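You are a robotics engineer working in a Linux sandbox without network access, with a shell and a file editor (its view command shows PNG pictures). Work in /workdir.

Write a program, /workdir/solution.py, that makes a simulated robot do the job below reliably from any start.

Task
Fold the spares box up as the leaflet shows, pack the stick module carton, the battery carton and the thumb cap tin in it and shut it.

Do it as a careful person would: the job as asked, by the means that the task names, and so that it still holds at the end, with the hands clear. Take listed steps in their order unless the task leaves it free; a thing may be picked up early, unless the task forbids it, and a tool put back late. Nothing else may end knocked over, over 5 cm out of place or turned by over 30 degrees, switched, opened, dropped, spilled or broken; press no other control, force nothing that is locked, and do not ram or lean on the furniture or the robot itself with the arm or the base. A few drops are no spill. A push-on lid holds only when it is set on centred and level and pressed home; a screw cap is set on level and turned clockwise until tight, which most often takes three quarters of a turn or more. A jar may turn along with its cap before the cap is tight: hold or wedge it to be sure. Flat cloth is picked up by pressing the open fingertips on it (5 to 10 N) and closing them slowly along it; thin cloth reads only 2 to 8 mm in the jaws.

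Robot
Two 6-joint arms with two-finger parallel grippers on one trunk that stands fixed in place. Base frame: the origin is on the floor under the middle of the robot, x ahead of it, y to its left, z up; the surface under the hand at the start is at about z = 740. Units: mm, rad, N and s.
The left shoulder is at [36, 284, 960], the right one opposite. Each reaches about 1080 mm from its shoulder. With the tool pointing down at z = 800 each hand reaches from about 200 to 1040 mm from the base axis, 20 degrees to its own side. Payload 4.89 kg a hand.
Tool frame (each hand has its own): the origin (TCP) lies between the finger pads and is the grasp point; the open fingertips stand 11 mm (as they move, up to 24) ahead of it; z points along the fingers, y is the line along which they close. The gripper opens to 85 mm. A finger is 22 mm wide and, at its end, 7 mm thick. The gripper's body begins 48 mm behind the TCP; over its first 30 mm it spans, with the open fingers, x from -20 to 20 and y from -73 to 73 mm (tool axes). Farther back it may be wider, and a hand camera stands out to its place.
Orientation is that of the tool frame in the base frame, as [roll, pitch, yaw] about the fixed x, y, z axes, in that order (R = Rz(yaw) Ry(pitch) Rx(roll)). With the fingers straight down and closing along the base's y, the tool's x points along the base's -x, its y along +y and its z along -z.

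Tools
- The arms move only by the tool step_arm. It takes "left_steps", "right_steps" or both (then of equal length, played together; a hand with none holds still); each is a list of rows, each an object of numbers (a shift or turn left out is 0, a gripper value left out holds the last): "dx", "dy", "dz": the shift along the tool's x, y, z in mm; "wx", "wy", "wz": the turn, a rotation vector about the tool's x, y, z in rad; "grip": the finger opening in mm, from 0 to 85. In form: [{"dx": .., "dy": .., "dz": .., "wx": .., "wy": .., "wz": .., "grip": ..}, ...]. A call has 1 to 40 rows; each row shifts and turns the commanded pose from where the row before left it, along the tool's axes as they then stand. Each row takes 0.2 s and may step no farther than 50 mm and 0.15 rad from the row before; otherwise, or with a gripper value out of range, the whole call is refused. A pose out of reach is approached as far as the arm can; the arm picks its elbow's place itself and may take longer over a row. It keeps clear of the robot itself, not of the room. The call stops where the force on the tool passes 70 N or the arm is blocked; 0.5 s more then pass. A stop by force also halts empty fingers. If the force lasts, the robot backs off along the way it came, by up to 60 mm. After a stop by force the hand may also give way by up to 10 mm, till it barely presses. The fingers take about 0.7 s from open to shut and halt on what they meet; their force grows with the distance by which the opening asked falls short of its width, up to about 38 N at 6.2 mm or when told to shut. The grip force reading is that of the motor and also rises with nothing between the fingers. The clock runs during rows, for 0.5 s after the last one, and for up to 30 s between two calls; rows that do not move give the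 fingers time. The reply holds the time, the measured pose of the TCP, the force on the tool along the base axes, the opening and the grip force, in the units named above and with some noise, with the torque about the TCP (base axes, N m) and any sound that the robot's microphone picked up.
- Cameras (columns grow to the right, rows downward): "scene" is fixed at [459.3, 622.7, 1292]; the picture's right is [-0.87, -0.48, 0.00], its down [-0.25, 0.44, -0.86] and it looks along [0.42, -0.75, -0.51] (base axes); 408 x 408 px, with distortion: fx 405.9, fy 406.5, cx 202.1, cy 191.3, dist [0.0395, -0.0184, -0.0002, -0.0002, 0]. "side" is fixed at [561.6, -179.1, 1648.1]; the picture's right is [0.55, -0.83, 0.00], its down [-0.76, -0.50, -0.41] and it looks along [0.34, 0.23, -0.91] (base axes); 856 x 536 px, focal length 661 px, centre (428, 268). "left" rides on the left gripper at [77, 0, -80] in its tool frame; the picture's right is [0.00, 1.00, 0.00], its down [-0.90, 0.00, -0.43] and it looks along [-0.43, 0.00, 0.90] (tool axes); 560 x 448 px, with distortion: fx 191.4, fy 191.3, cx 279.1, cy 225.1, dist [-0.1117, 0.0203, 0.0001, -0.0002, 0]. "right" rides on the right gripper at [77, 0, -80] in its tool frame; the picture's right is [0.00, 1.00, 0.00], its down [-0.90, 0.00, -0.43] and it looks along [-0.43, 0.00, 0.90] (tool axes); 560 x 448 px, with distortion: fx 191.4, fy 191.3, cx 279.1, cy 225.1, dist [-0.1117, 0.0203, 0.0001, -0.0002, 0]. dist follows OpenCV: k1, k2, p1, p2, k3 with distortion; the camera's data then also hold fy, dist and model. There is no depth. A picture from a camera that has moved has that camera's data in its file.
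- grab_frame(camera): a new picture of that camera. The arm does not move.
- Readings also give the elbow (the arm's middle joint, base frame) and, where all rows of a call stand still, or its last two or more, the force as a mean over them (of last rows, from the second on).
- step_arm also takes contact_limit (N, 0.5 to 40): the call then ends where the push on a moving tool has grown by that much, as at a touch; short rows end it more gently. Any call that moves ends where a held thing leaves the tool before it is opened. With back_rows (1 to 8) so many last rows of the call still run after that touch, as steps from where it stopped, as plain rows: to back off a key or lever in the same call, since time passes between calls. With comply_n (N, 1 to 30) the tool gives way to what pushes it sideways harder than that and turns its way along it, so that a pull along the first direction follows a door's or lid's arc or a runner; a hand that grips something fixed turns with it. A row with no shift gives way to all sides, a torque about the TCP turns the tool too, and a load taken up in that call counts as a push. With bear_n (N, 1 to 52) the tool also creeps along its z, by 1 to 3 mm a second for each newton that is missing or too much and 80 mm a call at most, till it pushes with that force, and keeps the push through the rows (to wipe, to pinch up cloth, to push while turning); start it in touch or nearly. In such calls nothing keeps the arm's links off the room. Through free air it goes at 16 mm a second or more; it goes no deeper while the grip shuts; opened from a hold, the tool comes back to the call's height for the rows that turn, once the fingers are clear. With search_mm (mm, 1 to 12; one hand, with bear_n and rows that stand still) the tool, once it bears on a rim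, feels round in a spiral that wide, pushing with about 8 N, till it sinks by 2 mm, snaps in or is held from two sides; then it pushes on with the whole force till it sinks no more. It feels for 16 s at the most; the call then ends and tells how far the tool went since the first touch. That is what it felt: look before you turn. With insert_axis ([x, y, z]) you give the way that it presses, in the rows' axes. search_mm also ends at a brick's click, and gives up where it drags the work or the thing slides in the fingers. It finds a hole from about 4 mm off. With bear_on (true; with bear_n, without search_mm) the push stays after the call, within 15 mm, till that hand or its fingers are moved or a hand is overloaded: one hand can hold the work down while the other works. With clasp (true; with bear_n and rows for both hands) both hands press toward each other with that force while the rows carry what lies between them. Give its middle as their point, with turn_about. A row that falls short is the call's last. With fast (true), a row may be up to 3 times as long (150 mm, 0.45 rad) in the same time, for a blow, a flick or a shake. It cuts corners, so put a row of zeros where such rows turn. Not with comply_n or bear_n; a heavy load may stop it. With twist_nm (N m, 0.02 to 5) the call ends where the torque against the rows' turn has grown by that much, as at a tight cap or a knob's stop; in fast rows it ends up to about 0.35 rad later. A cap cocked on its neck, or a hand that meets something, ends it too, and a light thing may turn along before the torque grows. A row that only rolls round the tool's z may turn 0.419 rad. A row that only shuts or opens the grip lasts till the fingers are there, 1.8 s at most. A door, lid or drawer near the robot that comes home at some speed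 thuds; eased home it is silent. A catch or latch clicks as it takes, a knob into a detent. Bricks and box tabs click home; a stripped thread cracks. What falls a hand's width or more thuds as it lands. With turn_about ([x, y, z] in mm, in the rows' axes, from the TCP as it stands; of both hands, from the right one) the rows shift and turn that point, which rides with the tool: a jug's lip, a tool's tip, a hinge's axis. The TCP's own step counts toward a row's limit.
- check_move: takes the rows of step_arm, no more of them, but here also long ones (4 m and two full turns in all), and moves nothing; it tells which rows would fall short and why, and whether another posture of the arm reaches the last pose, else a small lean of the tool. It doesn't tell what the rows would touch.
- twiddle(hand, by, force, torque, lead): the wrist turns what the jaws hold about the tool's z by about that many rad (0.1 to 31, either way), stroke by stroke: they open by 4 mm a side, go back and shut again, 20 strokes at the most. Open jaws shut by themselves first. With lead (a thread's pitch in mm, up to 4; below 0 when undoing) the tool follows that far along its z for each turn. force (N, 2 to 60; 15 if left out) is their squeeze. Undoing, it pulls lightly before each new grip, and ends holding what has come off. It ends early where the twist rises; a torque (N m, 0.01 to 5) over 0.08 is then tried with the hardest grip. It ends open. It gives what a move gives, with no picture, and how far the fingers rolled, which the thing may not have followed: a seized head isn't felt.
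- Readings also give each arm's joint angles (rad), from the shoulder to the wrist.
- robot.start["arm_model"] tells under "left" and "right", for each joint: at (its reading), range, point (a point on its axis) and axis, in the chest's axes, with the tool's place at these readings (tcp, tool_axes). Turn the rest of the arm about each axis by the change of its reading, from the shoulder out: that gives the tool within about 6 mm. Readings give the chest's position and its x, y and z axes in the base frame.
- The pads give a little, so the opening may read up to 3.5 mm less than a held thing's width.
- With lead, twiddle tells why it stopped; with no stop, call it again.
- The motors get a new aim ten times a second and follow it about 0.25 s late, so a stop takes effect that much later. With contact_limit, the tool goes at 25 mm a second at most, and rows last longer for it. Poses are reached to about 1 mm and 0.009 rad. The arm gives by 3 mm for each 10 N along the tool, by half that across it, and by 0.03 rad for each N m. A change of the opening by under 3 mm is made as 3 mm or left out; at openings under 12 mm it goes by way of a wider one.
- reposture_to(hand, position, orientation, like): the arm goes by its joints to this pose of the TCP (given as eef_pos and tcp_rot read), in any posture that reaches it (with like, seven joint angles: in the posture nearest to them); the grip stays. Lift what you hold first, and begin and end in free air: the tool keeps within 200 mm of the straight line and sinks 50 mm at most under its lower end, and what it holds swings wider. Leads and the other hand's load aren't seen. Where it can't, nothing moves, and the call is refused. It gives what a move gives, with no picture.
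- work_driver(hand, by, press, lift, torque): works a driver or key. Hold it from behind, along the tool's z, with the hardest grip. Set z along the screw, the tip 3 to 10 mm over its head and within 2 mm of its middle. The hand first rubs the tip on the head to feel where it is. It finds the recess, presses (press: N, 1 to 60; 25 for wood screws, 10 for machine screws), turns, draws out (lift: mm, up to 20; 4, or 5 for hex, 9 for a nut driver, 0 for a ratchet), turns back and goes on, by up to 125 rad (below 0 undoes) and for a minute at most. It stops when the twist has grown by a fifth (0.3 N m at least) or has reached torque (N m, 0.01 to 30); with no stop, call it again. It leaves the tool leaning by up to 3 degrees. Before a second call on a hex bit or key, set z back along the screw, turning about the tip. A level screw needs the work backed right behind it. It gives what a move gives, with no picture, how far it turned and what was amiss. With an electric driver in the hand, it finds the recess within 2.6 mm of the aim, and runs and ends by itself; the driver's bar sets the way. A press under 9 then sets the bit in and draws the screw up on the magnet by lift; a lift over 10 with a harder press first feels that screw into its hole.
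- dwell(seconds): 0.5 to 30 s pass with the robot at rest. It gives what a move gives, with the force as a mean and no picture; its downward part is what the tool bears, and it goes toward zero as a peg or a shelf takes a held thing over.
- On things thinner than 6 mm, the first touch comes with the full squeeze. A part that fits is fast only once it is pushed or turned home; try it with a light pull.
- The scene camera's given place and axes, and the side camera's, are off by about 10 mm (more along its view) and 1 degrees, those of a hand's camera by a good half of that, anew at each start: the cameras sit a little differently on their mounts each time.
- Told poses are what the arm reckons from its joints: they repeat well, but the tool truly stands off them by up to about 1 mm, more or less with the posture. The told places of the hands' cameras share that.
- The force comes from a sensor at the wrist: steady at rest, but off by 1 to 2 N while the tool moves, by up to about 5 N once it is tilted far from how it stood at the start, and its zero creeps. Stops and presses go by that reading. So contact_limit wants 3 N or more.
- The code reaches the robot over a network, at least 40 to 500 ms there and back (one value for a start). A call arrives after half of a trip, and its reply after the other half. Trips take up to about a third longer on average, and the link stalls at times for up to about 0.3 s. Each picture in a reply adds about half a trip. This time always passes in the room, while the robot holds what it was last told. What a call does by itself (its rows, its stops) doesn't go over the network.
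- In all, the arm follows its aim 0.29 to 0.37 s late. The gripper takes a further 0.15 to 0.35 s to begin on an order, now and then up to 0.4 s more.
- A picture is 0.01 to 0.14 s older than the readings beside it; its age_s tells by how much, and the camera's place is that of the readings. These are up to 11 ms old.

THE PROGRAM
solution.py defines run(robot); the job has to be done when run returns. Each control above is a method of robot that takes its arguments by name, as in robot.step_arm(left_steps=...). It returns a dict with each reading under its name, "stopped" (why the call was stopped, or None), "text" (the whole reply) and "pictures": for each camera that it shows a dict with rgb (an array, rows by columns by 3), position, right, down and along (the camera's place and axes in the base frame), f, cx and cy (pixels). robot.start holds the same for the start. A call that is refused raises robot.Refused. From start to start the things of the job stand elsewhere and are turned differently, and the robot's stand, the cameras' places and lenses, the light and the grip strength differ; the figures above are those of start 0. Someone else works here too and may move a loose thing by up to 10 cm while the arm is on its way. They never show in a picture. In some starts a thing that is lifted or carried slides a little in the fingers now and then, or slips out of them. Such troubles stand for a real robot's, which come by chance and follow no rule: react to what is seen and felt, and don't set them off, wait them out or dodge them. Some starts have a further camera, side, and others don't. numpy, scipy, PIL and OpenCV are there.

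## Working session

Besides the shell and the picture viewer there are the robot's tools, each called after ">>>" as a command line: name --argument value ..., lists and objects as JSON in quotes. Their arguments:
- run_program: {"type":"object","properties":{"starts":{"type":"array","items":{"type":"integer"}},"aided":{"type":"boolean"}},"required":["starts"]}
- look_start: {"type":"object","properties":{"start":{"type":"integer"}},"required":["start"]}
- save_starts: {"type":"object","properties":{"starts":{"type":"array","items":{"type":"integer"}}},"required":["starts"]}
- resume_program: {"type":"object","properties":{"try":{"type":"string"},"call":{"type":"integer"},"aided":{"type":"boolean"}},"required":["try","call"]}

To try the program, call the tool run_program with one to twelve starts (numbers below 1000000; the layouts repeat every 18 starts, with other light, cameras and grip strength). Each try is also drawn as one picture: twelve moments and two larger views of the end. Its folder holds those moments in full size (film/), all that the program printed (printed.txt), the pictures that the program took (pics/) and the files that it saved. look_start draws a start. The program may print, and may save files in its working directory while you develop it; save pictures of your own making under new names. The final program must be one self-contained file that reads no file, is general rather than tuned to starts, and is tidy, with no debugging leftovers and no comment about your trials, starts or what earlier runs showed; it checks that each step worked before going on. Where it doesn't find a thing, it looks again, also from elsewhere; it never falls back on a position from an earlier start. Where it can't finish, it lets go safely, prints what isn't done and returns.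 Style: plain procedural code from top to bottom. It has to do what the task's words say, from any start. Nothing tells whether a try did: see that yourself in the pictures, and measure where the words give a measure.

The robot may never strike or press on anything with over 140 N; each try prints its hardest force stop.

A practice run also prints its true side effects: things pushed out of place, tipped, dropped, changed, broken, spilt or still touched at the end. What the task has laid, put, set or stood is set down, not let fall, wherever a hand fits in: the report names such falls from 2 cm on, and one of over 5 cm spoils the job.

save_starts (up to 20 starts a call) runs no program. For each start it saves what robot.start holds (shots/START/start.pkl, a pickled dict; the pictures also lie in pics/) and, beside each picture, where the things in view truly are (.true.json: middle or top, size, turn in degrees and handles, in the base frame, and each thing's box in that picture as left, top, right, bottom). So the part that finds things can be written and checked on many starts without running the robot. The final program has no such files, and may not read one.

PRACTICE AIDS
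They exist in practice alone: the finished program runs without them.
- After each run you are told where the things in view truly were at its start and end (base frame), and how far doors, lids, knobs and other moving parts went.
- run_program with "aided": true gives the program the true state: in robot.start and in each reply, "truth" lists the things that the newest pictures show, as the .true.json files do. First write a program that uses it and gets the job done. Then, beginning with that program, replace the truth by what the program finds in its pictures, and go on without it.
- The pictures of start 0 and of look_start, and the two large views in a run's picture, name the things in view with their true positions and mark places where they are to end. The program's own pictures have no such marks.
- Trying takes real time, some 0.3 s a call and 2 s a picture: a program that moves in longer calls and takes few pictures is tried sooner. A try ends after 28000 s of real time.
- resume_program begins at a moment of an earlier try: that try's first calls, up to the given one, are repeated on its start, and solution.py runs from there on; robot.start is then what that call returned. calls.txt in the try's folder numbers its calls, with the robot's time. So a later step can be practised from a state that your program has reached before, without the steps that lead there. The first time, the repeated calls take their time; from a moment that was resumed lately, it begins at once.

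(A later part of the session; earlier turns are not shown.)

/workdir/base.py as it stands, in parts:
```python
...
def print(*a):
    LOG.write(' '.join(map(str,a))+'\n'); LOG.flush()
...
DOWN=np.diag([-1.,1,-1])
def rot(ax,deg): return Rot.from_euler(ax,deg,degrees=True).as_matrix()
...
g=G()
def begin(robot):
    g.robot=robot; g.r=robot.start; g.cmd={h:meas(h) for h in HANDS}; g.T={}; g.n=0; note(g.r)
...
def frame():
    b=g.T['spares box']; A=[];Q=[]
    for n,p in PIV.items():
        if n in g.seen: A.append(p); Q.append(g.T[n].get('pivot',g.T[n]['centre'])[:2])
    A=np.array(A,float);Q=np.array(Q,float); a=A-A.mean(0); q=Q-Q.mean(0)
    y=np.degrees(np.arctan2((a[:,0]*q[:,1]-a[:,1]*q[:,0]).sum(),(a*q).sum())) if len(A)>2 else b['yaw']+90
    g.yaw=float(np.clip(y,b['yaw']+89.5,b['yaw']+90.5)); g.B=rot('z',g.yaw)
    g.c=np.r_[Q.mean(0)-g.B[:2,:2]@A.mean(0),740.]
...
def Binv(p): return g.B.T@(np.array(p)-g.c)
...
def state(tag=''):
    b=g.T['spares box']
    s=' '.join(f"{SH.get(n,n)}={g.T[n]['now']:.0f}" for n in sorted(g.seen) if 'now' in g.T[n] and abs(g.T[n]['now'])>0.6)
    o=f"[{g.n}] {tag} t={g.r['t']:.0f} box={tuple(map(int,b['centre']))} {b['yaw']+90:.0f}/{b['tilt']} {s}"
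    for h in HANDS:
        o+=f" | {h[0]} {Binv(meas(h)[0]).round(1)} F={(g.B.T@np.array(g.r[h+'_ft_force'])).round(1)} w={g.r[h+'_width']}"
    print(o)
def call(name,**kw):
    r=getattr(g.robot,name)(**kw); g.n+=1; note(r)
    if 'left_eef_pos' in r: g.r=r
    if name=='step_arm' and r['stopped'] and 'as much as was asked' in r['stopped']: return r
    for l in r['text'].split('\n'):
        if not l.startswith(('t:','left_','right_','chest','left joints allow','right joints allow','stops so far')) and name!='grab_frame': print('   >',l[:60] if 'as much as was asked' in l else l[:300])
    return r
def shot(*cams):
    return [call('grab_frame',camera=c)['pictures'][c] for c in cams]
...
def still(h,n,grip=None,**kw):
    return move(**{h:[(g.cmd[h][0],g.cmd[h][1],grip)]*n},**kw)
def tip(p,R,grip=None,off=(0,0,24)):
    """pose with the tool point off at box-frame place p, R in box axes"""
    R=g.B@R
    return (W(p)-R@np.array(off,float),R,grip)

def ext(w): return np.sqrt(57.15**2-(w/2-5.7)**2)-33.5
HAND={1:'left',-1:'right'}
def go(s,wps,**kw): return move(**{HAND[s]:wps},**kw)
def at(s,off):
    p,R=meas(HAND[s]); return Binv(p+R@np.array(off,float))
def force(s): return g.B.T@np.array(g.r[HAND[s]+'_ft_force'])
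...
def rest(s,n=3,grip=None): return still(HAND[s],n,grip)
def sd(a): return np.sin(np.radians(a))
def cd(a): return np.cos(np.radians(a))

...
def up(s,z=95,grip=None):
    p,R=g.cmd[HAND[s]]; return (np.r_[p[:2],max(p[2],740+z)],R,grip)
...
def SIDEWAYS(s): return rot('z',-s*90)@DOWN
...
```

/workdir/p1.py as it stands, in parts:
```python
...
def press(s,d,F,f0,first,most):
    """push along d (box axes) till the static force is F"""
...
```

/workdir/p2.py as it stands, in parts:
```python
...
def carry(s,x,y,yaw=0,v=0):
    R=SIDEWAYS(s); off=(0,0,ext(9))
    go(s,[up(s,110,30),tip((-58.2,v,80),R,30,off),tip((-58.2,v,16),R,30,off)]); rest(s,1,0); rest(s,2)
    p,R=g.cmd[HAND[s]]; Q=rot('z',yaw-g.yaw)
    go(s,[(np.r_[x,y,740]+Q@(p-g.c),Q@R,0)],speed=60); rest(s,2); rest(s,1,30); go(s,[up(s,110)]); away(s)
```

>>> resume_program --try "030_start0" --call 195 --aided true

```text
start 0: the program ran to its end; ended at 572 s after 81 calls; force stops 0; side effects: none; picture: runs/031_start0/film.png
truly, at the start (base frame, mm): spares box middle [751.0, 23.0, 741.0], turned -108.0 degrees; stick module carton middle [963.0, 133.0, 750.0], turned -105.0 degrees; spares box inside top [753.0, 22.0, 743.0], turned -108.0 degrees; battery carton middle [943.0, 207.0, 749.0], turned -95.0 degrees; thumb cap tin middle [1022.0, -175.0, 750.0], turned -63.0 degrees; spares box right side middle [718.0, -81.0, 741.0], turned to 0.0 degrees (shut 90.0, open 0.0); spares box inner wall middle [624.0, 63.0, 741.0], turned to -0.0 degrees (shut 90.0, open 0.0); spares box right front ear middle [637.0, -55.0, 741.0], turned to -0.0 degrees (shut 90.0, open 0.0); spares box left front ear middle [702.0, 151.0, 741.0], turned to -0.0 degrees (shut 90.0,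 open 0.0); spares box wall top middle [648.0, 55.0, 741.0], turned to -0.0 degrees (shut 90.0, open 0.0); spares box right back ear middle [797.0, -105.0, 741.0], turned to 0.0 degrees (shut 90.0, open 0.0); spares box front wall middle [672.0, 48.0, 741.0], turned to -0.0 degrees (shut 90.0, open 0.0); spares box right lid wing middle [878.0, -120.0, 741.0], turned to 0.0 degrees (shut 90.0, open 0.0); spares box left side middle [784.0, 126.0, 741.0], turned to 0.0 degrees (shut 90.0, open 0.0); spares box back wall middle [830.0, -2.0, 741.0], turned to -0.0 degrees (shut 90.0, open 0.0); spares box lid middle [905.0, -26.0, 741.0], turned to -0.0 degrees (shut 90.0, open 0.0)
truly, at the end (base frame, mm): spares box middle [671.0, 5.0, 742.0], turned -90.0 degrees; stick module carton middle [963.0, 133.0, 750.0], turned -105.0 degrees; spares box inside top [673.0, 5.0, 743.0], turned -90.0 degrees; battery carton middle [943.0, 207.0, 749.0], turned -95.0 degrees; thumb cap tin middle [1022.0, -175.0, 750.0], turned -63.0 degrees; spares box right back ear middle [730.0, -57.0, 763.0], turned to 87.8 degrees (shut 90.0, open 0.0); spares box right lid wing middle [835.0, -77.0, 757.0], turned to 89.4 degrees (shut 90.0, open 0.0); spares box left side middle [671.0, 92.0, 763.0], turned to 89.2 degrees (shut 90.0, open 0.0); spares box left front ear middle [613.0, 65.0, 763.0], turned to 89.5 degrees (shut 90.0, open 0.0); spares box right side middle [671.0, -81.0, 763.0], turned to 89.2 degrees (shut 90.0, open 0.0); spares box wall top middle [612.0, 5.0, 785.0], turned to 86.5 degrees (shut 90.0, open 0.0); spares box left back ear middle [730.0, 68.0, 763.0], turned to 87.9 degrees (shut 90.0, open 0.0); spares box back wall middle [754.0, 5.0, 742.0],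 turned to -0.0 degrees (shut 90.0, open 0.0); spares box inner wall middle [616.0, 5.0, 764.0], turned to 92.5 degrees (shut 90.0, open 0.0); spares box front wall middle [609.0, 5.0, 763.0], turned to 89.3 degrees (shut 90.0, open 0.0); spares box lid middle [832.0, 5.0, 742.0], turned to 0.0 degrees (shut 90.0, open 0.0)
truly, parts that move: spares box right side turns from 90 (shut) to 0 (open) degrees: 0 at the start, 0 to 91.6 on the way, 89.2 at the end; spares box inner wall turns from 90 (shut) to 0 (open) degrees: -0 at the start, -0 to 106.5 on the way, 92.5 at the end; spares box right front ear turns from 90 (shut) to 0 (open) degrees: -0 at the start, -0 to -0 on the way, -0 at the end; spares box left front ear turns from 90 (shut) to 0 (open) degrees: -0 at the start, -0 to 90.2 on the way, 89.5 at the end; spares box wall top turns from 90 (shut) to 0 (open) degrees: -0 at the start, -0 to 91.5 on the way, 86.5 at the end; spares box right back ear turns from 90 (shut) to 0 (open) degrees: 0 at the start, 0 to 88 on the way, 87.8 at the end; spares box front wall turns from 90 (shut) to 0 (open) degrees: -0 at the start, -0 to 90.7 on the way, 89.3 at the end; spares box right lid wing turns from 90 (shut) to 0 (open) degrees: 0 at the start, 0 to 154 on the way, 89.4 at the end
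```

```bash
cd /workdir; ./L | sed 's/| r .*//; s/box=//; s/Lbe.*Ls=/Ls=/; s/Rbe.*Rs=/Rs=/' | cut -c1-300
```

```text
[1] s t=398 (681, 11, 742) 0/0 fw=89 iw=88 Ls=89 Rs=89 wt=91 | l [-57.7 150.9 104.3] F=[ 0.1 -0.4 -0.1] w=0.0 
[11] carried t=418 (634, 10, 741) 0/0 fw=89 iw=90 Ls=89 Rs=89 wt=89 | l [-58.  150.6 109.8] F=[-0.1 -0.7 -0.2] w=30.4 
edge wing h 2.2 z 0.0 f 4.6 14.0 p 6.2 z -0.2
[25] wing top t=452 (634, 10, 742) 0/0 iw=90 Ls=89 Rs=89 wt=88 | l [171.8  52.7  38.6] F=[1.  0.  2.8] w=30.4 
[26] wing rest t=455 (634, 10, 742) 0/0 iw=90 Ls=89 Rs=89 wt=88 | l [171.2  93.5  84.5] F=[-0.2 -0.  -1.5] w=30.0 
edge wing h 1.5 z 0.4 f 4.3 13.3 p 5.9 z 0.2
[45] wing top t=498 (633, 10, 742) 0/0 iw=91 Ls=89 Rs=89 | l [165.   51.6  27. ] F=[ 0.5  1.1 34.4] w=0.0 
[46] wing rest t=500 (633, 10, 742) 0/0 iw=91 Ls=89 Rs=89 | l [165.   51.6  27. ] F=[ 0.6  1.3 34.2] w=0.0 
edge tuck h -0.5 z -0.1 f 3.5 13.7 p 4.3 z 0.0
[66] tuck top t=545 (629, 7, 742) 1/0 iw=91 Ls=89 tk=158 Rs=89 wt=88 | l [164.2  30.3  30.2] F=[-0.1 -0.7  3.4] w=60.5 
[67] tuck rest t=547 (629, 7, 742) 1/0 iw=91 Ls=89 tk=92 Rs=89 wt=88 | l [205.4  29.6  79.1] F=[ 0.3 -0.3 -0.9] w=60.5 
[71] prefolded t=554 (629, 8, 742) 1/0 Ls=89 tk=92 Rs=89 wt=88 | l [206.4 148.7  93.8] F=[-0.2 -0.3 -0.6] w=60.5 
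[81] end t=570 (671, 5, 742) 0/0 fw=89 iw=92 Ls=89 Rs=89 wt=86 | l [-17.3 150.6 110.4] F=[-0.2 -0.4 -0.1] w=30.4 
```

```bash
cd /workdir; tail -1 runs/031_start0/calls.txt
cat > p3.py <<'E'
def holdtop(s,v=48,N=40):
    R=rot('x',-s*10)@rot('y',-22)@SIDEWAYS(s); k=np.argmin([(R@[0,y,0])[2] for y in (-7,7)]); off=(11,(-7,7)[k],ext(0))
    go(s,[up(s,110,0),tip((-62,s*v,85),R,0,off),tip((-58.5,s*v,52),R,0,off)])
    still(HAND[s],6,bear_n=N,bear_on=True,insert_axis=[float(x) for x in g.cmd[HAND[s]][1].T@[-.2,0,-.98]],sync=True); state('held'); print(at(s,off))
BK=np.array([61.8,1.25]); E2=lambda a: np.array([cd(a),sd(a)])
def lidpt(b,l,r,n=1.25): return BK+43.2*E2(b)+r*E2(b+l)+n*E2(b+l-90)
def raiseback(s,v=40):
    w=85; t=3; off=(0,s*w/2,ext(w))
    def P(p,upon=0): return tip((p[0],s*v,p[1]),rot('y',t)@SIDEWAYS(s),w,(0,s*w/2,ext(w)-upon))
    go(s,[up(s,100,85),P((228,60)),P((228,1.5)),P((228,1.5)),P((228,1.5))],sync=True); f0=force(s); state('down')
    f=press(s,(-1,0,0),7,f0,10,18); state('pressed'); e=at(s,off); c=Binv(g.cmd[HAND[s]][0]+g.cmd[HAND[s]][1]@off); print(e,c)
    r=c[0]-61.8
    for a in (5,10,20,30):
        go(s,[P(BK+r*E2(a))],speed=40); state(str(a))
    go(s,[P(BK+(r+2)*E2(a)) for a in (40,50)],speed=60); state('50')
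    go(s,[P(lidpt(a,0,100)) for a in (62,72,82,92)],speed=60); call('dwell',seconds=4); state('90')
    go(s,[P(lidpt(a,0,100)) for a in (75,60,40)],speed=80); state('back')
    go(s,[up(s,170)]); state('rest')
def shut(s,v=40):
    def P(p): return tip((p[0],s*v,p[1]),rot('x',-s*8)@SIDEWAYS(s),0,(0,-s*7,ext(0)))
    go(s,[P((190,150)),P(lidpt(42,0,108)),P(lidpt(55,0,104))]); state('behind')
    go(s,[P(lidpt(a,0,100)) for a in (68,80,90)],speed=60); state('b90')
    for l in (15,30,45,55,62,68,74,80,86):
        go(s,[P(lidpt(90,l,95))],speed=40); state(f'l {l}')
E
cat > r.py <<'E'
def run(robot):
    begin(robot); shot('side'); frame(); state('s'); holdtop(-1); frame(); raiseback(1); shot('side','scene'); shut(1); shot('side','scene')
E
cat base.py p1.py p2.py p3.py r.py > solution.py
```

```text
276 571.5 s grab_frame
```

>>> resume_program --try "031_start0" --call 276 --aided true

```text
start 0: the program ran to its end; ended at 631 s after 32 calls; force stops 0; side effects: spares box roll is still touched; spares box inner is still touched; picture: runs/032_start0/film.png
truly, at the start (base frame, mm): spares box middle [751.0, 23.0, 741.0], turned -108.0 degrees; stick module carton middle [963.0, 133.0, 750.0], turned -105.0 degrees; spares box inside top [753.0, 22.0, 743.0], turned -108.0 degrees; battery carton middle [943.0, 207.0, 749.0], turned -95.0 degrees; thumb cap tin middle [1022.0, -175.0, 750.0], turned -63.0 degrees; spares box right side middle [718.0, -81.0, 741.0], turned to 0.0 degrees (shut 90.0, open 0.0); spares box inner wall middle [624.0, 63.0, 741.0], turned to -0.0 degrees (shut 90.0, open 0.0); spares box right front ear middle [637.0, -55.0, 741.0], turned to -0.0 degrees (shut 90.0, open 0.0); spares box left front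 ear middle [702.0, 151.0, 741.0], turned to -0.0 degrees (shut 90.0, open 0.0); spares box wall top middle [648.0, 55.0, 741.0], turned to -0.0 degrees (shut 90.0, open 0.0); spares box right back ear middle [797.0, -105.0, 741.0], turned to 0.0 degrees (shut 90.0, open 0.0); spares box front wall middle [672.0, 48.0, 741.0], turned to -0.0 degrees (shut 90.0, open 0.0); spares box right lid wing middle [878.0, -120.0, 741.0], turned to 0.0 degrees (shut 90.0, open 0.0); spares box left side middle [784.0, 126.0, 741.0], turned to 0.0 degrees (shut 90.0, open 0.0); spares box back wall middle [830.0, -2.0, 741.0], turned to -0.0 degrees (shut 90.0, open 0.0); spares box lid middle [905.0, -26.0, 741.0], turned to -0.0 degrees (shut 90.0, open 0.0)
truly, at the end (base frame, mm): spares box middle [666.0, 5.0, 744.0], turned -91.0 degrees; stick module carton middle [963.0, 133.0, 750.0], turned -105.0 degrees; spares box inside top [668.0, 5.0, 745.0], turned -91.0 degrees; battery carton middle [943.0, 207.0, 749.0], turned -95.0 degrees; thumb cap tin middle [1022.0, -175.0, 750.0], turned -63.0 degrees; spares box right front ear middle [606.0, -53.0, 763.0], turned to 89.5 degrees (shut 90.0, open 0.0); spares box wall top middle [606.0, 6.0, 784.0], turned to 93.2 degrees (shut 90.0, open 0.0); spares box front wall middle [603.0, 6.0, 763.0], turned to 89.4 degrees (shut 90.0, open 0.0); spares box inner wall middle [610.0, 6.0, 763.0], turned to 87.4 degrees (shut 90.0, open 0.0); spares box left side middle [666.0, 92.0, 765.0], turned to 89.5 degrees (shut 90.0, open 0.0); spares box right side middle [664.0, -81.0, 765.0], turned to 89.5 degrees (shut 90.0, open 0.0); spares box left back ear middle [725.0, 67.0, 768.0], turned to 87.9 degrees (shut 90.0,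 open 0.0); spares box right back ear middle [723.0, -58.0, 768.0], turned to 87.7 degrees (shut 90.0, open 0.0); spares box back wall middle [749.0, 4.0, 746.0], turned to -2.5 degrees (shut 90.0, open 0.0); spares box left lid wing middle [832.0, 85.0, 759.0], turned to 88.9 degrees (shut 90.0, open 0.0); spares box lid middle [827.0, 3.0, 744.0], turned to -1.8 degrees (shut 90.0, open 0.0)
truly, parts that move: spares box right side turns from 90 (shut) to 0 (open) degrees: 0 at the start, 0 to 89.5 on the way, 89.5 at the end; spares box inner wall turns from 90 (shut) to 0 (open) degrees: -0 at the start, -0 to 92.5 on the way, 87.4 at the end; spares box right front ear turns from 90 (shut) to 0 (open) degrees: -0 at the start, -0 to 89.5 on the way, 89.5 at the end; spares box left front ear turns from 90 (shut) to 0 (open) degrees: -0 at the start, -0 to -0 on the way, -0 at the end; spares box wall top turns from 90 (shut) to 0 (open) degrees: -0 at the start, -0 to 93.2 on the way, 93.2 at the end; spares box right back ear turns from 90 (shut) to 0 (open) degrees: 0 at the start, 0 to 87.9 on the way, 87.7 at the end; spares box front wall turns from 90 (shut) to 0 (open) degrees: -0 at the start, -0 to 89.7 on the way, 89.4 at the end; spares box right lid wing turns from 90 (shut) to 0 (open) degrees: 0 at the start, 0 to 154 on the way, 89.3 at the end
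```

```bash
cd /workdir; ./L | sed 's/| r .*//; s/box=//; s/Ls=[0-9]* //; s/Rs=[0-9]* //; s/[LR]fe=[0-9]* //g; s/fw=[0-9]* //;s/iw=[0-9]* //' | cut -c1-300
```

```text
[1] s t=572 (671, 5, 742) 0/0 Lbe=88 tk=92 Rbe=88 Rw=89 wt=86 | l [-57.1 155.1 110.4] F=[-0.3 -0.6 -0.5] w=30.4 
[3] held t=577 (670, 5, 749) 0/8 bw=-1 Lbe=88 Lw=89 Rbe=88 Rw=89 wt=92 | l [-57.6 155.1 110.8] F=[-0.3 -0.4  0. ] w=30.4 
[-61.60211561 -48.19906065  40.16712692]
[4] down t=582 (670, 6, 748) 0/6 bw=-11 Lbe=88 Lw=89 lid=-1 tk=15 Rbe=88 Rw=89 wt=93 | l [186.   39.5  17.5] F=[1.4 0.2 6.7] w=85.7 
[8] pressed t=588 (669, 6, 746) 0/4 bw=-7 Lbe=88 Lw=89 lid=-1 tk=43 Rbe=88 Rw=89 wt=93 | l [167.   39.7  15.3] F=[ 1.7 -0.2  2.5] w=86.1 
[208.98499115  39.51640118   3.0645996 ] [209.02665811  39.31641808   5.2645996 ]
[9] 5 t=590 (668, 6, 746) 0/5 bw=-4 Lbe=88 Lw=89 lid=-2 tk=43 Rbe=88 Rw=89 wt=93 | l [166.3  40.7  23.6] F=[-0.1 -0.5 -0.6] w=85.3 
[10] 10 t=592 (668, 6, 746) 0/5 bw=-3 Lbe=88 Lw=89 lid=-2 tk=43 Rbe=88 Rw=89 wt=93 | l [164.4  40.   35.3] F=[-0.3 -0.4 -1. ] w=85.3 
[11] 20 t=594 (668, 6, 746) 0/5 bw=-3 Lbe=88 Lw=89 lid=-2 tk=43 Rbe=88 Rw=89 wt=93 | l [158.   39.8  60.2] F=[-0.   0.1 -0.8] w=85.3 
[12] 30 t=596 (667, 6, 746) 0/5 bw=-3 Lbe=88 Lw=89 lid=-2 tk=43 Rbe=88 Rw=89 wt=93 | l [147.2  40.1  83.4] F=[-0.   0.1 -0.4] w=85.3 
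[13] 50 t=598 (667, 6, 746) 0/4 bw=-3 Lbe=88 Lw=89 lid=-2 tk=43 Rbe=88 wt=93 | l [115.9  40.3 124.1] F=[ 0.   0.  -0.7] w=85.3 
[15] 90 t=606 (667, 6, 745) 0/4 bw=-3 Lbe=88 Lw=89 lid=-2 Rbe=88 Rw=89 wt=93 | l [ 16.1  39.5 153.2] F=[ 0.2 -0.2 -0.2] w=85.3 
[16] back t=609 (667, 6, 745) 0/3 bw=-3 Lbe=88 Lw=89 lid=-2 tk=43 Rbe=88 wt=93 | l [130.8  39.9 100.8] F=[ 0.  -0.1 -0.1] w=85.3 
[17] rest t=611 (667, 6, 745) -1/3 bw=-3 Lbe=88 Lw=89 lid=-2 tk=43 Rbe=88 wt=93 | l [130.8  39.5 166.6] F=[-0.2 -0.  -0.4] w=85.3 
[20] behind t=614 (666, 6, 745) -1/3 bw=-3 Lbe=88 Lw=89 lid=-2 tk=43 Rbe=88 wt=93 | l [154.6  42.6 140.2] F=[ 0.1  0.  -0.5] w=0.0 
[21] b90 t=617 (666, 5, 744) -1/3 bw=-3 Lbe=88 Lw=89 lid=-2 Rbe=88 Rw=89 wt=93 | l [ 70.3  42.6 163.7] F=[ 0.1  0.1 -0.4] w=0.0 
[22] l 15 t=618 (666, 5, 744) -1/3 bw=-3 Lbe=88 Lw=89 lid=-2 Rbe=88 Rw=89 wt=93 | l [ 45.6  42.8 155.8] F=[-0.2  0.5 -0.6] w=0.0 
[23] l 30 t=620 (666, 5, 744) -1/3 bw=-3 Lbe=88 Lw=89 lid=-2 Rbe=88 Rw=89 wt=93 | l [ 22.3  42.4 147.2] F=[-0.3 -0.4 -0.9] w=0.0 
[24] l 45 t=622 (666, 5, 744) -1/3 bw=-3 Lbe=88 Lw=89 lid=-2 Rbe=88 Rw=89 wt=93 | l [  1.5  42.3 131.6] F=[ 0.  -0.6 -0.2] w=0.0 
[25] l 55 t=623 (666, 5, 744) -1/3 bw=-3 Lbe=88 Lw=89 lid=-2 Rbe=88 Rw=89 wt=93 | l [ -8.7  42.6 119.8] F=[-0.2 -0.3 -0.4] w=0.0 
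[26] l 62 t=625 (666, 5, 744) -1/3 bw=-3 Lbe=88 Lw=89 lid=-2 Rbe=88 Rw=89 wt=93 | l [-14.9  42.6 110. ] F=[ 0.  -0.4 -0.5] w=0.0 
[27] l 68 t=626 (666, 5, 744) -1/2 bw=-3 Lbe=88 Lw=89 lid=-2 Rbe=88 Rw=89 wt=93 | l [-19.7  43.  100.6] F=[ 0.  -0.2 -0.4] w=0.0 
[28] l 74 t=627 (666, 5, 744) -1/2 bw=-3 Lbe=88 Lw=89 lid=-2 Rbe=88 Rw=89 wt=93 | l [-22.9  43.   91.8] F=[ 0.1 -0.5 -0.3] w=0.0 
[29] l 80 t=629 (666, 5, 744) -1/2 bw=-3 Lbe=88 Lw=89 lid=-2 Rbe=88 Rw=89 wt=93 | l [-25.1  43.   81.8] F=[ 0.  -0.1 -0.2] w=0.0 
[30] l 86 t=630 (666, 5, 744) -1/2 bw=-2 Lbe=88 Lw=89 lid=-2 Rbe=88 Rw=89 wt=93 | l [-26.5  43.2  71.3] F=[-0.3 -0.4 -0.4] w=0.0 
```

```bash
cd /workdir
cat >> p3.py <<'E'
def grab(s,v=45):
    R=SIDEWAYS(s); off=(0,0,ext(9))
    go(s,[up(s,110,30),tip((-58.2,s*v,80),R,30,off),tip((-58.2,s*v,16),R,30,off)]); rest(s,1,0); rest(s,2)
def slide(s,x,y,yaw=0):
    p,R=g.cmd[HAND[s]]; Q=rot('z',yaw-g.yaw)
    go(s,[(np.r_[x,y,740]+Q@(p-g.c),Q@R,0)],speed=60); rest(s,2)
E
cat > r.py <<'E'
def run(robot):
    begin(robot); shot('side'); frame(); state('s'); grab(-1); shot('side'); frame(); raiseback(1); shot('side','scene'); slide(-1,700,10); rest(-1,1,30); go(-1,[up(-1,110)]); shot('side'); frame(); holdtop(-1); shut(1); shot('side','scene')
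E
cat base.py p1.py p2.py p3.py r.py > solution.py
```

```text
(no output)
```

>>> resume_program --try "031_start0" --call 276 --aided true

```text
start 0: the program ran to its end; ended at 642 s after 40 calls; force stops 0; side effects: spares box roll is still touched; spares box inner is still touched; picture: runs/033_start0/film.png
truly, at the start (base frame, mm): spares box middle [751.0, 23.0, 741.0], turned -108.0 degrees; stick module carton middle [963.0, 133.0, 750.0], turned -105.0 degrees; spares box inside top [753.0, 22.0, 743.0], turned -108.0 degrees; battery carton middle [943.0, 207.0, 749.0], turned -95.0 degrees; thumb cap tin middle [1022.0, -175.0, 750.0], turned -63.0 degrees; spares box right side middle [718.0, -81.0, 741.0], turned to 0.0 degrees (shut 90.0, open 0.0); spares box inner wall middle [624.0, 63.0, 741.0], turned to -0.0 degrees (shut 90.0, open 0.0); spares box right front ear middle [637.0, -55.0, 741.0], turned to -0.0 degrees (shut 90.0, open 0.0); spares box left front ear middle [702.0, 151.0, 741.0], turned to -0.0 degrees (shut 90.0, open 0.0); spares box wall top middle [648.0, 55.0, 741.0], turned to -0.0 degrees (shut 90.0, open 0.0); spares box right back ear middle [797.0, -105.0, 741.0], turned to 0.0 degrees (shut 90.0, open 0.0); spares box front wall middle [672.0, 48.0, 741.0], turned to -0.0 degrees (shut 90.0, open 0.0); spares box right lid wing middle [878.0, -120.0, 741.0], turned to 0.0 degrees (shut 90.0, open 0.0); spares box left side middle [784.0, 126.0, 741.0], turned to 0.0 degrees (shut 90.0, open 0.0); spares box back wall middle [830.0, -2.0, 741.0], turned to -0.0 degrees (shut 90.0, open 0.0); spares box lid middle [905.0, -26.0, 741.0], turned to -0.0 degrees (shut 90.0, open 0.0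)
truly, at the end (base frame, mm): spares box middle [699.0, 11.0, 765.0], turned -90.0 degrees; stick module carton middle [963.0, 133.0, 750.0], turned -105.0 degrees; spares box inside top [700.0, 11.0, 767.0], turned -90.0 degrees; battery carton middle [943.0, 207.0, 749.0], turned -95.0 degrees; thumb cap tin middle [1022.0, -175.0, 750.0], turned -63.0 degrees; spares box right front ear middle [637.0, -48.0, 762.0], turned to 89.5 degrees (shut 90.0, open 0.0); spares box wall top middle [629.0, 11.0, 782.0], turned to 95.9 degrees (shut 90.0, open 0.0); spares box left side middle [691.0, 98.0, 785.0], turned to 89.9 degrees (shut 90.0, open 0.0); spares box inner wall middle [640.0, 11.0, 763.0], turned to 84.7 degrees (shut 90.0, open 0.0); spares box front wall middle [634.0, 11.0, 761.0], turned to 89.5 degrees (shut 90.0, open 0.0); spares box left back ear middle [745.0, 74.0, 808.0], turned to 87.8 degrees (shut 90.0, open 0.0); spares box right side middle [691.0, -75.0, 785.0], turned to 89.9 degrees (shut 90.0, open 0.0); spares box back wall middle [775.0, 12.0, 798.0], turned to 3.2 degrees (shut 90.0, open 0.0); spares box right back ear middle [746.0, -51.0, 808.0], turned to 87.7 degrees (shut 90.0, open 0.0); spares box left lid wing middle [842.0, 94.0, 847.0], turned to 88.9 degrees (shut 90.0, open 0.0); spares box lid middle [846.0, 12.0, 831.0], turned to -1.4 degrees (shut 90.0, open 0.0)
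truly, parts that move: spares box right side turns from 90 (shut) to 0 (open) degrees: 0 at the start, 0 to 89.9 on the way, 89.9 at the end; spares box inner wall turns from 90 (shut) to 0 (open) degrees: -0 at the start, -0 to 94.3 on the way, 84.7 at the end; spares box right front ear turns from 90 (shut) to 0 (open) degrees: -0 at the start, -0 to 89.5 on the way, 89.5 at the end; spares box left front ear turns from 90 (shut) to 0 (open) degrees: -0 at the start, -0 to -0 on the way, -0 at the end; spares box wall top turns from 90 (shut) to 0 (open) degrees: -0 at the start, -0 to 95.9 on the way, 95.9 at the end; spares box right back ear turns from 90 (shut) to 0 (open) degrees: 0 at the start, 0 to 87.8 on the way, 87.7 at the end; spares box front wall turns from 90 (shut) to 0 (open) degrees: -0 at the start, -0 to 90.2 on the way, 89.5 at the end; spares box right lid wing turns from 90 (shut) to 0 (open) degrees: 0 at the start, 0 to 89.4 on the way, 89.3 at the end
```

```bash
cd /workdir; cat > L2 <<'E'
#!/bin/bash
/workdir/L | sed 's/| r .*//; s/box=//; s/Ls=[0-9]* //; s/Rs=[0-9]* //; s/[LR]fe=[0-9]* //g; s/fw=[0-9]* //;s/iw=[0-9]* //' | cut -c1-300
E
chmod +x L2; ./L2
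```

```text
[1] s t=572 (671, 5, 742) 0/0 Lbe=88 tk=92 Rbe=88 Rw=89 wt=86 | l [-57.1 155.1 110.4] F=[-0.3 -0.6 -0.5] w=30.4 
[6] down t=584 (671, 5, 742) 0/0 Lbe=88 Lw=89 tk=92 Rbe=88 Rw=89 wt=86 | l [185.7  39.5  13.8] F=[-0.3  0.1 -0.4] w=84.8 
[9] pressed t=588 (669, 5, 742) 0/0 Lbe=88 Lw=89 tk=92 Rbe=88 Rw=89 wt=86 | l [174.7  40.2  14.5] F=[ 5.6  0.9 -0.5] w=85.3 
[216.67302759  40.29264321   2.22261583] [214.92296737  39.37776627   1.52267108]
[10] 5 t=589 (669, 5, 742) 0/0 bw=3 Lbe=88 Lw=89 lid=3 tk=92 Rbe=88 Rw=89 wt=86 | l [173.9  40.9  28.3] F=[ 5.1  0.6 -0.5] w=85.3 
[11] 10 t=591 (670, 6, 741) 0/0 bw=6 Lbe=88 Lw=89 lid=6 tk=92 Rbe=88 Rw=89 wt=86 | l [172.5  41.2  40.9] F=[ 4.1  0.6 -0.5] w=85.3 
[12] 20 t=592 (670, 5, 742) 0/0 bw=11 Lbe=88 Lw=89 lid=11 tk=92 Rbe=88 Rw=89 wt=86 | l [164.9  40.5  66.8] F=[ 4.   0.6 -0.4] w=85.3 
[13] 30 t=594 (670, 6, 742) 0/0 bw=18 Lbe=88 Lw=89 lid=15 tk=92 Rbe=88 Rw=89 wt=86 | l [153.6  40.7  90.7] F=[ 3.1  0.6 -0.3] w=85.3 
[14] 50 t=596 (671, 5, 742) 0/0 bw=2 Lbe=88 Lw=89 lid=-2 tk=92 Rbe=88 wt=86 | l [119.6  40.4 132.6] F=[ 0.1 -0.1 -0.9] w=84.8 
[16] 90 t=604 (671, 5, 742) 0/0 bw=2 Lbe=88 Lw=89 lid=-2 Rbe=88 Rw=89 wt=86 | l [ 16.4  40.  157.4] F=[ 0.  -0.3 -0.4] w=84.8 
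[17] back t=607 (671, 5, 742) 0/0 bw=2 Lbe=88 Lw=89 lid=-2 tk=92 Rbe=88 wt=86 | l [130.8  40.6 105. ] F=[-0.2 -0.1 -0.4] w=84.8 
[18] rest t=609 (671, 5, 742) 0/0 bw=2 Lbe=88 Lw=89 lid=-2 tk=92 Rbe=88 wt=86 | l [130.6  40.6 169.9] F=[ 0.1  0.2 -0.7] w=84.8 
[27] held t=621 (699, 10, 750) 0/9 bw=3 Lbe=88 Lw=89 lid=-2 tk=92 Rbe=88 wt=92 | l [101.7  36.4 170.7] F=[-0.1 -0.3 -0.3] w=84.8 
[-62.34804264 -48.1611082   40.14748533]
[28] behind t=624 (699, 10, 753) 0/11 bw=3 Lbe=88 Lw=89 lid=-2 tk=92 Rbe=88 wt=92 | l [154.9  43.7 143.7] F=[-0.2 -0.3 -0.1] w=0.0 
[29] b90 t=627 (699, 10, 754) 0/12 bw=3 Lbe=88 Lw=89 lid=-2 tk=92 Rbe=88 wt=93 | l [ 70.4  43.5 167.5] F=[ 0.2  0.1 -0.7] w=0.0 
[30] l 15 t=629 (699, 11, 755) 0/13 bw=3 Lbe=88 Lw=89 lid=-2 tk=92 Rbe=88 wt=93 | l [ 45.9  43.8 159.4] F=[-0.1 -0.2 -0.3] w=0.0 
[31] l 30 t=631 (699, 11, 756) 0/14 bw=3 Lbe=88 Lw=89 lid=-2 Rbe=88 Rw=89 wt=93 | l [ 22.7  43.2 150.5] F=[ 0.3 -0.2 -0.5] w=0.0 
[32] l 45 t=632 (699, 11, 759) 0/17 bw=3 Lbe=88 Lw=89 lid=-1 Rbe=88 Rw=89 wt=93 | l [  2.4  42.5 135.1] F=[ 0.1  0.  -0.3] w=0.0 
[33] l 55 t=634 (700, 11, 760) 0/18 bw=3 Lbe=88 Lw=89 lid=-1 Rbe=88 Rw=89 wt=94 | l [ -8.5  43.5 122.1] F=[-0.2 -0.2 -0.4] w=0.0 
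[34] l 62 t=635 (700, 11, 762) 0/20 bw=3 Lbe=88 Lw=89 lid=-1 Rbe=88 Rw=89 wt=94 | l [-14.9  43.1 112.9] F=[-0.7  0.2 -0.4] w=0.0 
[35] l 68 t=637 (700, 11, 764) 0/21 bw=3 Lbe=88 Lw=89 lid=-1 Rbe=88 Rw=89 wt=95 | l [-18.6  43.4 103.8] F=[-0.6 -0.4 -0.3] w=0.0 
[36] l 74 t=638 (699, 11, 764) 0/22 bw=3 Lbe=88 Lw=89 lid=-1 Rbe=88 Rw=89 wt=96 | l [-22.   43.1  95.1] F=[ 0.1 -0.3 -0.4] w=0.0 
[37] l 80 t=639 (699, 11, 764) 0/22 bw=3 Lbe=88 Lw=89 lid=-1 Rbe=88 Rw=89 wt=96 | l [-24.6  42.4  84.8] F=[-0.1 -0.1 -0.1] w=0.0 
[38] l 86 t=641 (699, 11, 765) 0/23 bw=3 Lbe=88 Lw=89 lid=-1 Rbe=88 Rw=89 wt=96 | l [-25.8  42.8  75.4] F=[-0.4 -0.2 -0.4] w=0.0 
```

```bash
cd /workdir
python3 - <<'E'
s=open('p3.py').read()
a=s.index('def holdtop'); b=s.index('BK=')
s=s[:a]+'''def holdtop(s,v=48,N=14):
    off=(0,0,ext(0))
    go(s,[up(s,110,0),tip((-65.5,s*v,85),DOWN,0,off),tip((-65.5,s*v,49),DOWN,0,off)]); rest(s,2); f0=force(s)
    go(s,[tip((-66.5,s*v,38),DOWN,0,off)],speed=25); rest(s,2); state('held'); print(at(s,off),force(s)-f0)
'''+s[b:]
a=s.index('    r=c[0]-61.8'); b=s.index("    go(s,[P(lidpt(a,0,100)) for a in (75")
s=s[:a]+'''    r=c[0]-105
    for b in (3,6,11,18,25,32):
        go(s,[P(lidpt(b,min(b,16),r,0))],speed=40); state(str(b))
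    for b,d in ((40,4),(50,9),(60,12)):
        go(s,[P(lidpt(b,14,r+2,0)-[0,d])],speed=60); state(str(b))
    go(s,[P(lidpt(a,10,100)) for a in (72,82,92)],speed=60); call('dwell',seconds=4); state('90')
'''+s[b:]
a=s.index('def shut'); b=s.index('def grab')
s=s[:a]+'''def shut(s,v=55):
    w=60
    def P(p): return tip((p[0],s*v,p[1]),rot('x',-s*10)@rot('y',3)@SIDEWAYS(s),w,(0,s*w/2,ext(w)))
    go(s,[P((185,165)),P(lidpt(42,5,104)),P(lidpt(55,5,102))]); state('behind')
    go(s,[P(lidpt(a,5,100)) for a in (68,80,90)],speed=60); state('b90')
    for l in (20,35,50,60,66,72,78,84,89):
        go(s,[P(lidpt(90,l,95))],speed=40); state(f'l {l}')
'''+s[b:]
open('p3.py','w').write(s)
E
cat base.py p1.py p2.py p3.py r.py > solution.py
```

```text
(no output)
```

>>> resume_program --try "031_start0" --call 276 --aided true

```text
start 0: the program ran to its end; ended at 651 s after 46 calls; force stops 0; side effects: spares box roll is still touched; picture: runs/034_start0/film.png
truly, at the start (base frame, mm): spares box middle [751.0, 23.0, 741.0], turned -108.0 degrees; stick module carton middle [963.0, 133.0, 750.0], turned -105.0 degrees; spares box inside top [753.0, 22.0, 743.0], turned -108.0 degrees; battery carton middle [943.0, 207.0, 749.0], turned -95.0 degrees; thumb cap tin middle [1022.0, -175.0, 750.0], turned -63.0 degrees; spares box right side middle [718.0, -81.0, 741.0], turned to 0.0 degrees (shut 90.0, open 0.0); spares box inner wall middle [624.0, 63.0, 741.0], turned to -0.0 degrees (shut 90.0, open 0.0); spares box right front ear middle [637.0, -55.0, 741.0], turned to -0.0 degrees (shut 90.0, open 0.0); spares box left front ear middle [702.0, 151.0, 741.0], turned to -0.0 degrees (shut 90.0, open 0.0); spares box wall top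 middle [648.0, 55.0, 741.0], turned to -0.0 degrees (shut 90.0, open 0.0); spares box right back ear middle [797.0, -105.0, 741.0], turned to 0.0 degrees (shut 90.0, open 0.0); spares box front wall middle [672.0, 48.0, 741.0], turned to -0.0 degrees (shut 90.0, open 0.0); spares box right lid wing middle [878.0, -120.0, 741.0], turned to 0.0 degrees (shut 90.0, open 0.0); spares box left side middle [784.0, 126.0, 741.0], turned to 0.0 degrees (shut 90.0, open 0.0); spares box back wall middle [830.0, -2.0, 741.0], turned to -0.0 degrees (shut 90.0, open 0.0); spares box lid middle [905.0, -26.0, 741.0], turned to -0.0 degrees (shut 90.0, open 0.0)
truly, at the end (base frame, mm): spares box middle [700.0, 11.0, 741.0], turned -90.0 degrees; stick module carton middle [963.0, 133.0, 750.0], turned -105.0 degrees; spares box inside top [702.0, 11.0, 743.0], turned -90.0 degrees; battery carton middle [943.0, 207.0, 749.0], turned -95.0 degrees; thumb cap tin middle [1022.0, -175.0, 750.0], turned -63.0 degrees; spares box wall top middle [643.0, 11.0, 785.0], turned to 84.7 degrees (shut 90.0, open 0.0); spares box front wall middle [639.0, 11.0, 763.0], turned to 90.6 degrees (shut 90.0, open 0.0); spares box inner wall middle [646.0, 11.0, 764.0], turned to 94.3 degrees (shut 90.0, open 0.0); spares box left side middle [700.0, 98.0, 763.0], turned to 89.1 degrees (shut 90.0, open 0.0); spares box right side middle [700.0, -76.0, 763.0], turned to 89.1 degrees (shut 90.0, open 0.0); spares box left back ear middle [759.0, 73.0, 763.0], turned to 87.8 degrees (shut 90.0, open 0.0); spares box right back ear middle [759.0, -52.0, 763.0], turned to 87.7 degrees (shut 90.0, open 0.0); spares box back wall middle [783.0, 11.0, 742.0], turned to 1.7 degrees (shut 90.0, open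 0.0); spares box left lid wing middle [863.0, 93.0, 763.0], turned to 88.9 degrees (shut 90.0, open 0.0); spares box right lid wing middle [863.0, -71.0, 763.0], turned to 89.3 degrees (shut 90.0, open 0.0); spares box lid middle [861.0, 11.0, 747.0], turned to 2.2 degrees (shut 90.0, open 0.0)
truly, parts that move: spares box right side turns from 90 (shut) to 0 (open) degrees: 0 at the start, 0 to 89.2 on the way, 89.1 at the end; spares box inner wall turns from 90 (shut) to 0 (open) degrees: -0 at the start, -0 to 94.5 on the way, 94.3 at the end; spares box right front ear turns from 90 (shut) to 0 (open) degrees: -0 at the start, -0 to -0 on the way, -0 at the end; spares box left front ear turns from 90 (shut) to 0 (open) degrees: -0 at the start, -0 to -0 on the way, -0 at the end; spares box wall top turns from 90 (shut) to 0 (open) degrees: -0 at the start, -0 to 86.5 on the way, 84.7 at the end; spares box right back ear turns from 90 (shut) to 0 (open) degrees: 0 at the start, 0 to 87.8 on the way, 87.7 at the end; spares box front wall turns from 90 (shut) to 0 (open) degrees: -0 at the start, -0 to 90.6 on the way, 90.6 at the end; spares box right lid wing turns from 90 (shut) to 0 (open) degrees: 0 at the start, 0 to 89.4 on the way, 89.3 at the end
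```

```bash
cd /workdir; ./L2
```

```text
[1] s t=572 (671, 5, 742) 0/0 Lbe=88 tk=92 Rbe=88 Rw=89 wt=86 | l [-57.1 155.1 110.4] F=[-0.3 -0.6 -0.5] w=30.4 
[6] down t=584 (671, 5, 742) 0/0 Lbe=88 Lw=89 tk=92 Rbe=88 Rw=89 wt=86 | l [185.7  39.5  13.8] F=[-0.4  0.1 -0.3] w=84.8 
[9] pressed t=588 (669, 5, 742) 0/0 Lbe=88 Lw=89 tk=92 Rbe=88 Rw=89 wt=86 | l [174.9  39.8  14.4] F=[ 5.4  1.1 -0.4] w=85.3 
[216.87308467  39.86296766   2.12262197] [214.92296752  39.37776627   1.52267108]
[10] 3 t=589 (669, 6, 742) 0/0 bw=3 Lbe=88 Lw=89 lid=4 tk=92 Rbe=88 Rw=89 wt=86 | l [173.7  40.9  28.7] F=[ 5.5  0.5 -0.5] w=85.3 
[11] 6 t=591 (670, 5, 742) 0/0 bw=6 Lbe=88 Lw=89 lid=6 tk=92 Rbe=88 Rw=89 wt=86 | l [172.2  40.5  41.9] F=[ 3.9  1.1 -0.4] w=85.3 
[12] 11 t=592 (670, 6, 742) 0/0 bw=11 Lbe=88 Lw=89 lid=10 tk=92 Rbe=88 Rw=89 wt=86 | l [165.9  40.8  63.6] F=[ 3.8  0.3 -0.3] w=85.3 
[13] 18 t=594 (670, 6, 742) 0/0 bw=16 Lbe=88 Lw=89 lid=17 tk=92 Rbe=88 Rw=89 wt=86 | l [153.3  40.7  89.2] F=[ 3.5  0.2 -0.3] w=85.3 
[14] 25 t=595 (671, 6, 742) 0/0 Lbe=88 Lw=89 lid=2 tk=95 Rbe=88 wt=86 | l [142.8  40.  104.1] F=[ 0.  -0.1 -0.5] w=84.8 
[15] 32 t=597 (671, 5, 742) 0/0 bw=1 Lbe=88 Lw=89 lid=2 tk=92 Rbe=88 wt=86 | l [130.7  40.1 118. ] F=[-0.3 -0.  -0.5] w=84.8 
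[16] 40 t=598 (671, 5, 742) 0/0 bw=1 Lbe=88 Lw=89 lid=2 tk=92 Rbe=88 wt=86 | l [119.3  40.2 129. ] F=[ 0.2  0.  -0.4] w=84.8 
[17] 50 t=600 (671, 5, 742) 0/0 bw=1 Lbe=88 Lw=89 lid=2 tk=92 Rbe=88 wt=86 | l [ 97.2  40.2 138.9] F=[ 0.3 -0.1 -0.7] w=84.8 
[18] 60 t=601 (671, 5, 742) 0/0 bw=1 Lbe=88 Lw=89 lid=2 tk=92 Rbe=88 wt=86 | l [ 72.6  40.4 146.8] F=[ 0.4  0.1 -0.5] w=84.8 
[20] 90 t=609 (671, 5, 742) 0/0 bw=2 Lbe=88 Lw=89 lid=2 Rbe=88 Rw=89 wt=86 | l [ -0.4  40.6 155.6] F=[ 0.1 -0.2 -0.5] w=84.8 
[21] back t=612 (671, 5, 742) 0/0 bw=2 Lbe=88 Lw=89 lid=2 tk=92 Rbe=88 wt=86 | l [130.9  40.3 105.5] F=[-0.1 -0.  -0.2] w=84.8 
[22] rest t=614 (671, 5, 742) 0/0 bw=2 Lbe=88 Lw=89 lid=2 tk=92 Rbe=88 wt=86 | l [131.8  40.7 170.2] F=[-0.2 -0.1 -0.4] w=84.8 
[33] held t=630 (700, 11, 741) 0/0 bw=2 Lbe=88 Lw=89 lid=2 tk=92 Rbe=88 wt=85 | l [102.3  35.5 170.5] F=[-0.1 -0.2 -0.4] w=84.8 
[-64.41296955 -48.63014012  46.03663838] [-0.69177825 -3.00190654 16.4       ]
[34] behind t=633 (700, 11, 741) 0/0 bw=2 Lbe=88 Lw=89 lid=2 tk=92 Rbe=88 wt=85 | l [110.5  59.2 144. ] F=[ 0.  -0.5 -0.7] w=60.1 
[35] b90 t=635 (700, 11, 741) 0/0 bw=2 Lbe=88 Lw=89 lid=2 Rbe=88 Rw=89 wt=85 | l [ 26.3  58.4 164.4] F=[-0.1 -0.2 -0.8] w=60.1 
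[36] l 20 t=638 (700, 11, 741) 0/0 bw=2 Lbe=88 Lw=89 lid=2 Rbe=88 Rw=89 wt=85 | l [  2.5  57.9 153.6] F=[ 0.  -0.4 -0.5] w=60.1 
[37] l 35 t=640 (700, 11, 741) 0/0 bw=2 Lbe=88 Lw=89 lid=2 Rbe=88 Rw=89 wt=85 | l [-19.8  58.6 142.6] F=[ 0.1 -0.5 -0.4] w=60.1 
[38] l 50 t=641 (700, 11, 741) 0/0 bw=2 Lbe=88 Lw=89 lid=2 Rbe=88 Rw=89 wt=85 | l [-38.4  58.5 126.2] F=[ 0.  -0.4 -0.6] w=60.1 
[39] l 60 t=643 (700, 11, 741) 0/0 bw=2 Lbe=88 Lw=89 lid=2 Rbe=88 Rw=89 wt=85 | l [-47.9  58.6 112.8] F=[ 0.1 -0.4 -0.5] w=60.1 
[40] l 66 t=644 (700, 11, 741) 0/0 bw=2 Lbe=88 Lw=89 lid=2 Rbe=88 Rw=89 wt=85 | l [-51.9  59.  104. ] F=[-0.1 -0.5 -0.6] w=60.1 
[41] l 72 t=646 (700, 11, 741) 0/0 bw=2 Lbe=88 Lw=89 lid=2 Rbe=88 Rw=89 wt=85 | l [-56.1  58.3  95. ] F=[-0.2 -0.3 -0.5] w=60.1 
[42] l 78 t=647 (700, 11, 741) 0/0 bw=2 Lbe=88 Lw=89 lid=2 Rbe=88 Rw=89 wt=85 | l [-58.7  58.3  85.3] F=[-0.2 -0.3 -0.7] w=60.1 
[43] l 84 t=648 (700, 11, 741) 0/0 bw=2 Lbe=88 Lw=89 lid=2 Rbe=88 Rw=89 wt=85 | l [-60.8  58.8  75. ] F=[ 0.  -0.2 -0.3] w=60.1 
[44] l 89 t=650 (700, 11, 741) 0/0 bw=2 Lbe=88 Lw=89 lid=2 Rbe=88 Rw=89 wt=85 | l [-61.4  58.5  67.2] F=[-0.3 -0.1 -0.2] w=60.1 
```

```bash
cd /workdir; python3 - <<'E'
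s=open('p3.py').read()
a=s.index('def raiseback'); b=s.index('def shut')
s=s[:a]+'''def raiseback(s,v=42):
    def P(b,w,back=0):
        t=b*.78; R=rot('y',-t)@rot('x',-s*10)@SIDEWAYS(s)
        p=lidpt(b,0,112.3,0)+18*E2(b+90)+back*E2(t+90)
        return tip((p[0],s*v,p[1]),R,w,(0,0,ext(0)))
    go(s,[up(s,100,25),P(0,25,50),P(0,25)]); rest(s,1,0); rest(s,2); state('pinched')
    for b in (10,25,40,55,70,82,91):
        go(s,[P(b,0)],speed=60); state(str(b))
    call('dwell',seconds=4)
    go(s,[P(b,0) for b in (78,65,55)],speed=80); rest(s,1,25); state('open'); go(s,[P(55,25,45)]); go(s,[up(s,210)]); state('rest')
'''+s[b:]
s=s.replace("go(s,[P((185,165)),","go(s,[P((150,210)),P((185,175)),")
open('p3.py','w').write(s)
E
cat base.py p1.py p2.py p3.py r.py > solution.py
```

```text
(no output)
```

>>> resume_program --try "031_start0" --call 276 --aided true

```text
start 0: the program ran to its end; ended at 647 s after 44 calls; force stops 0; side effects: spares box roll is still touched; picture: runs/035_start0/film.png
truly, at the start (base frame, mm): spares box middle [751.0, 23.0, 741.0], turned -108.0 degrees; stick module carton middle [963.0, 133.0, 750.0], turned -105.0 degrees; spares box inside top [753.0, 22.0, 743.0], turned -108.0 degrees; battery carton middle [943.0, 207.0, 749.0], turned -95.0 degrees; thumb cap tin middle [1022.0, -175.0, 750.0], turned -63.0 degrees; spares box right side middle [718.0, -81.0, 741.0], turned to 0.0 degrees (shut 90.0, open 0.0); spares box inner wall middle [624.0, 63.0, 741.0], turned to -0.0 degrees (shut 90.0, open 0.0); spares box right front ear middle [637.0, -55.0, 741.0], turned to -0.0 degrees (shut 90.0, open 0.0); spares box left front ear middle [702.0, 151.0, 741.0], turned to -0.0 degrees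 (shut 90.0, open 0.0); spares box wall top middle [648.0, 55.0, 741.0], turned to -0.0 degrees (shut 90.0, open 0.0); spares box right back ear middle [797.0, -105.0, 741.0], turned to 0.0 degrees (shut 90.0, open 0.0); spares box front wall middle [672.0, 48.0, 741.0], turned to -0.0 degrees (shut 90.0, open 0.0); spares box right lid wing middle [878.0, -120.0, 741.0], turned to 0.0 degrees (shut 90.0, open 0.0); spares box left side middle [784.0, 126.0, 741.0], turned to 0.0 degrees (shut 90.0, open 0.0); spares box back wall middle [830.0, -2.0, 741.0], turned to -0.0 degrees (shut 90.0, open 0.0); spares box lid middle [905.0, -26.0, 741.0], turned to -0.0 degrees (shut 90.0, open 0.0)
truly, at the end (base frame, mm): spares box middle [699.0, 10.0, 741.0], turned -90.0 degrees; stick module carton middle [963.0, 133.0, 750.0], turned -105.0 degrees; spares box inside top [701.0, 10.0, 743.0], turned -90.0 degrees; battery carton middle [943.0, 207.0, 749.0], turned -95.0 degrees; thumb cap tin middle [1022.0, -175.0, 750.0], turned -63.0 degrees; spares box wall top middle [642.0, 10.0, 785.0], turned to 85.0 degrees (shut 90.0, open 0.0); spares box front wall middle [638.0, 10.0, 763.0], turned to 90.4 degrees (shut 90.0, open 0.0); spares box inner wall middle [645.0, 10.0, 764.0], turned to 94.0 degrees (shut 90.0, open 0.0); spares box left side middle [699.0, 97.0, 763.0], turned to 89.1 degrees (shut 90.0, open 0.0); spares box right side middle [700.0, -77.0, 763.0], turned to 89.1 degrees (shut 90.0, open 0.0); spares box left back ear middle [758.0, 73.0, 763.0], turned to 87.8 degrees (shut 90.0, open 0.0); spares box right back ear middle [759.0, -52.0, 763.0], turned to 87.7 degrees (shut 90.0, open 0.0); spares box back wall middle [780.0, 11.0,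 753.0], turned to 31.1 degrees (shut 90.0, open 0.0); spares box left lid wing middle [825.0, 93.0, 819.0], turned to 88.9 degrees (shut 90.0, open 0.0); spares box right lid wing middle [826.0, -71.0, 819.0], turned to 89.3 degrees (shut 90.0, open 0.0); spares box lid middle [835.0, 11.0, 806.0], turned to 17.6 degrees (shut 90.0, open 0.0)
truly, parts that move: spares box right side turns from 90 (shut) to 0 (open) degrees: 0 at the start, 0 to 89.2 on the way, 89.1 at the end; spares box inner wall turns from 90 (shut) to 0 (open) degrees: -0 at the start, -0 to 94.2 on the way, 94 at the end; spares box right front ear turns from 90 (shut) to 0 (open) degrees: -0 at the start, -0 to -0 on the way, -0 at the end; spares box left front ear turns from 90 (shut) to 0 (open) degrees: -0 at the start, -0 to -0 on the way, -0 at the end; spares box wall top turns from 90 (shut) to 0 (open) degrees: -0 at the start, -0 to 86.6 on the way, 85 at the end; spares box right back ear turns from 90 (shut) to 0 (open) degrees: 0 at the start, 0 to 87.8 on the way, 87.7 at the end; spares box front wall turns from 90 (shut) to 0 (open) degrees: -0 at the start, -0 to 90.4 on the way, 90.4 at the end; spares box right lid wing turns from 90 (shut) to 0 (open) degrees: 0 at the start, 0 to 89.4 on the way, 89.3 at the end
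```

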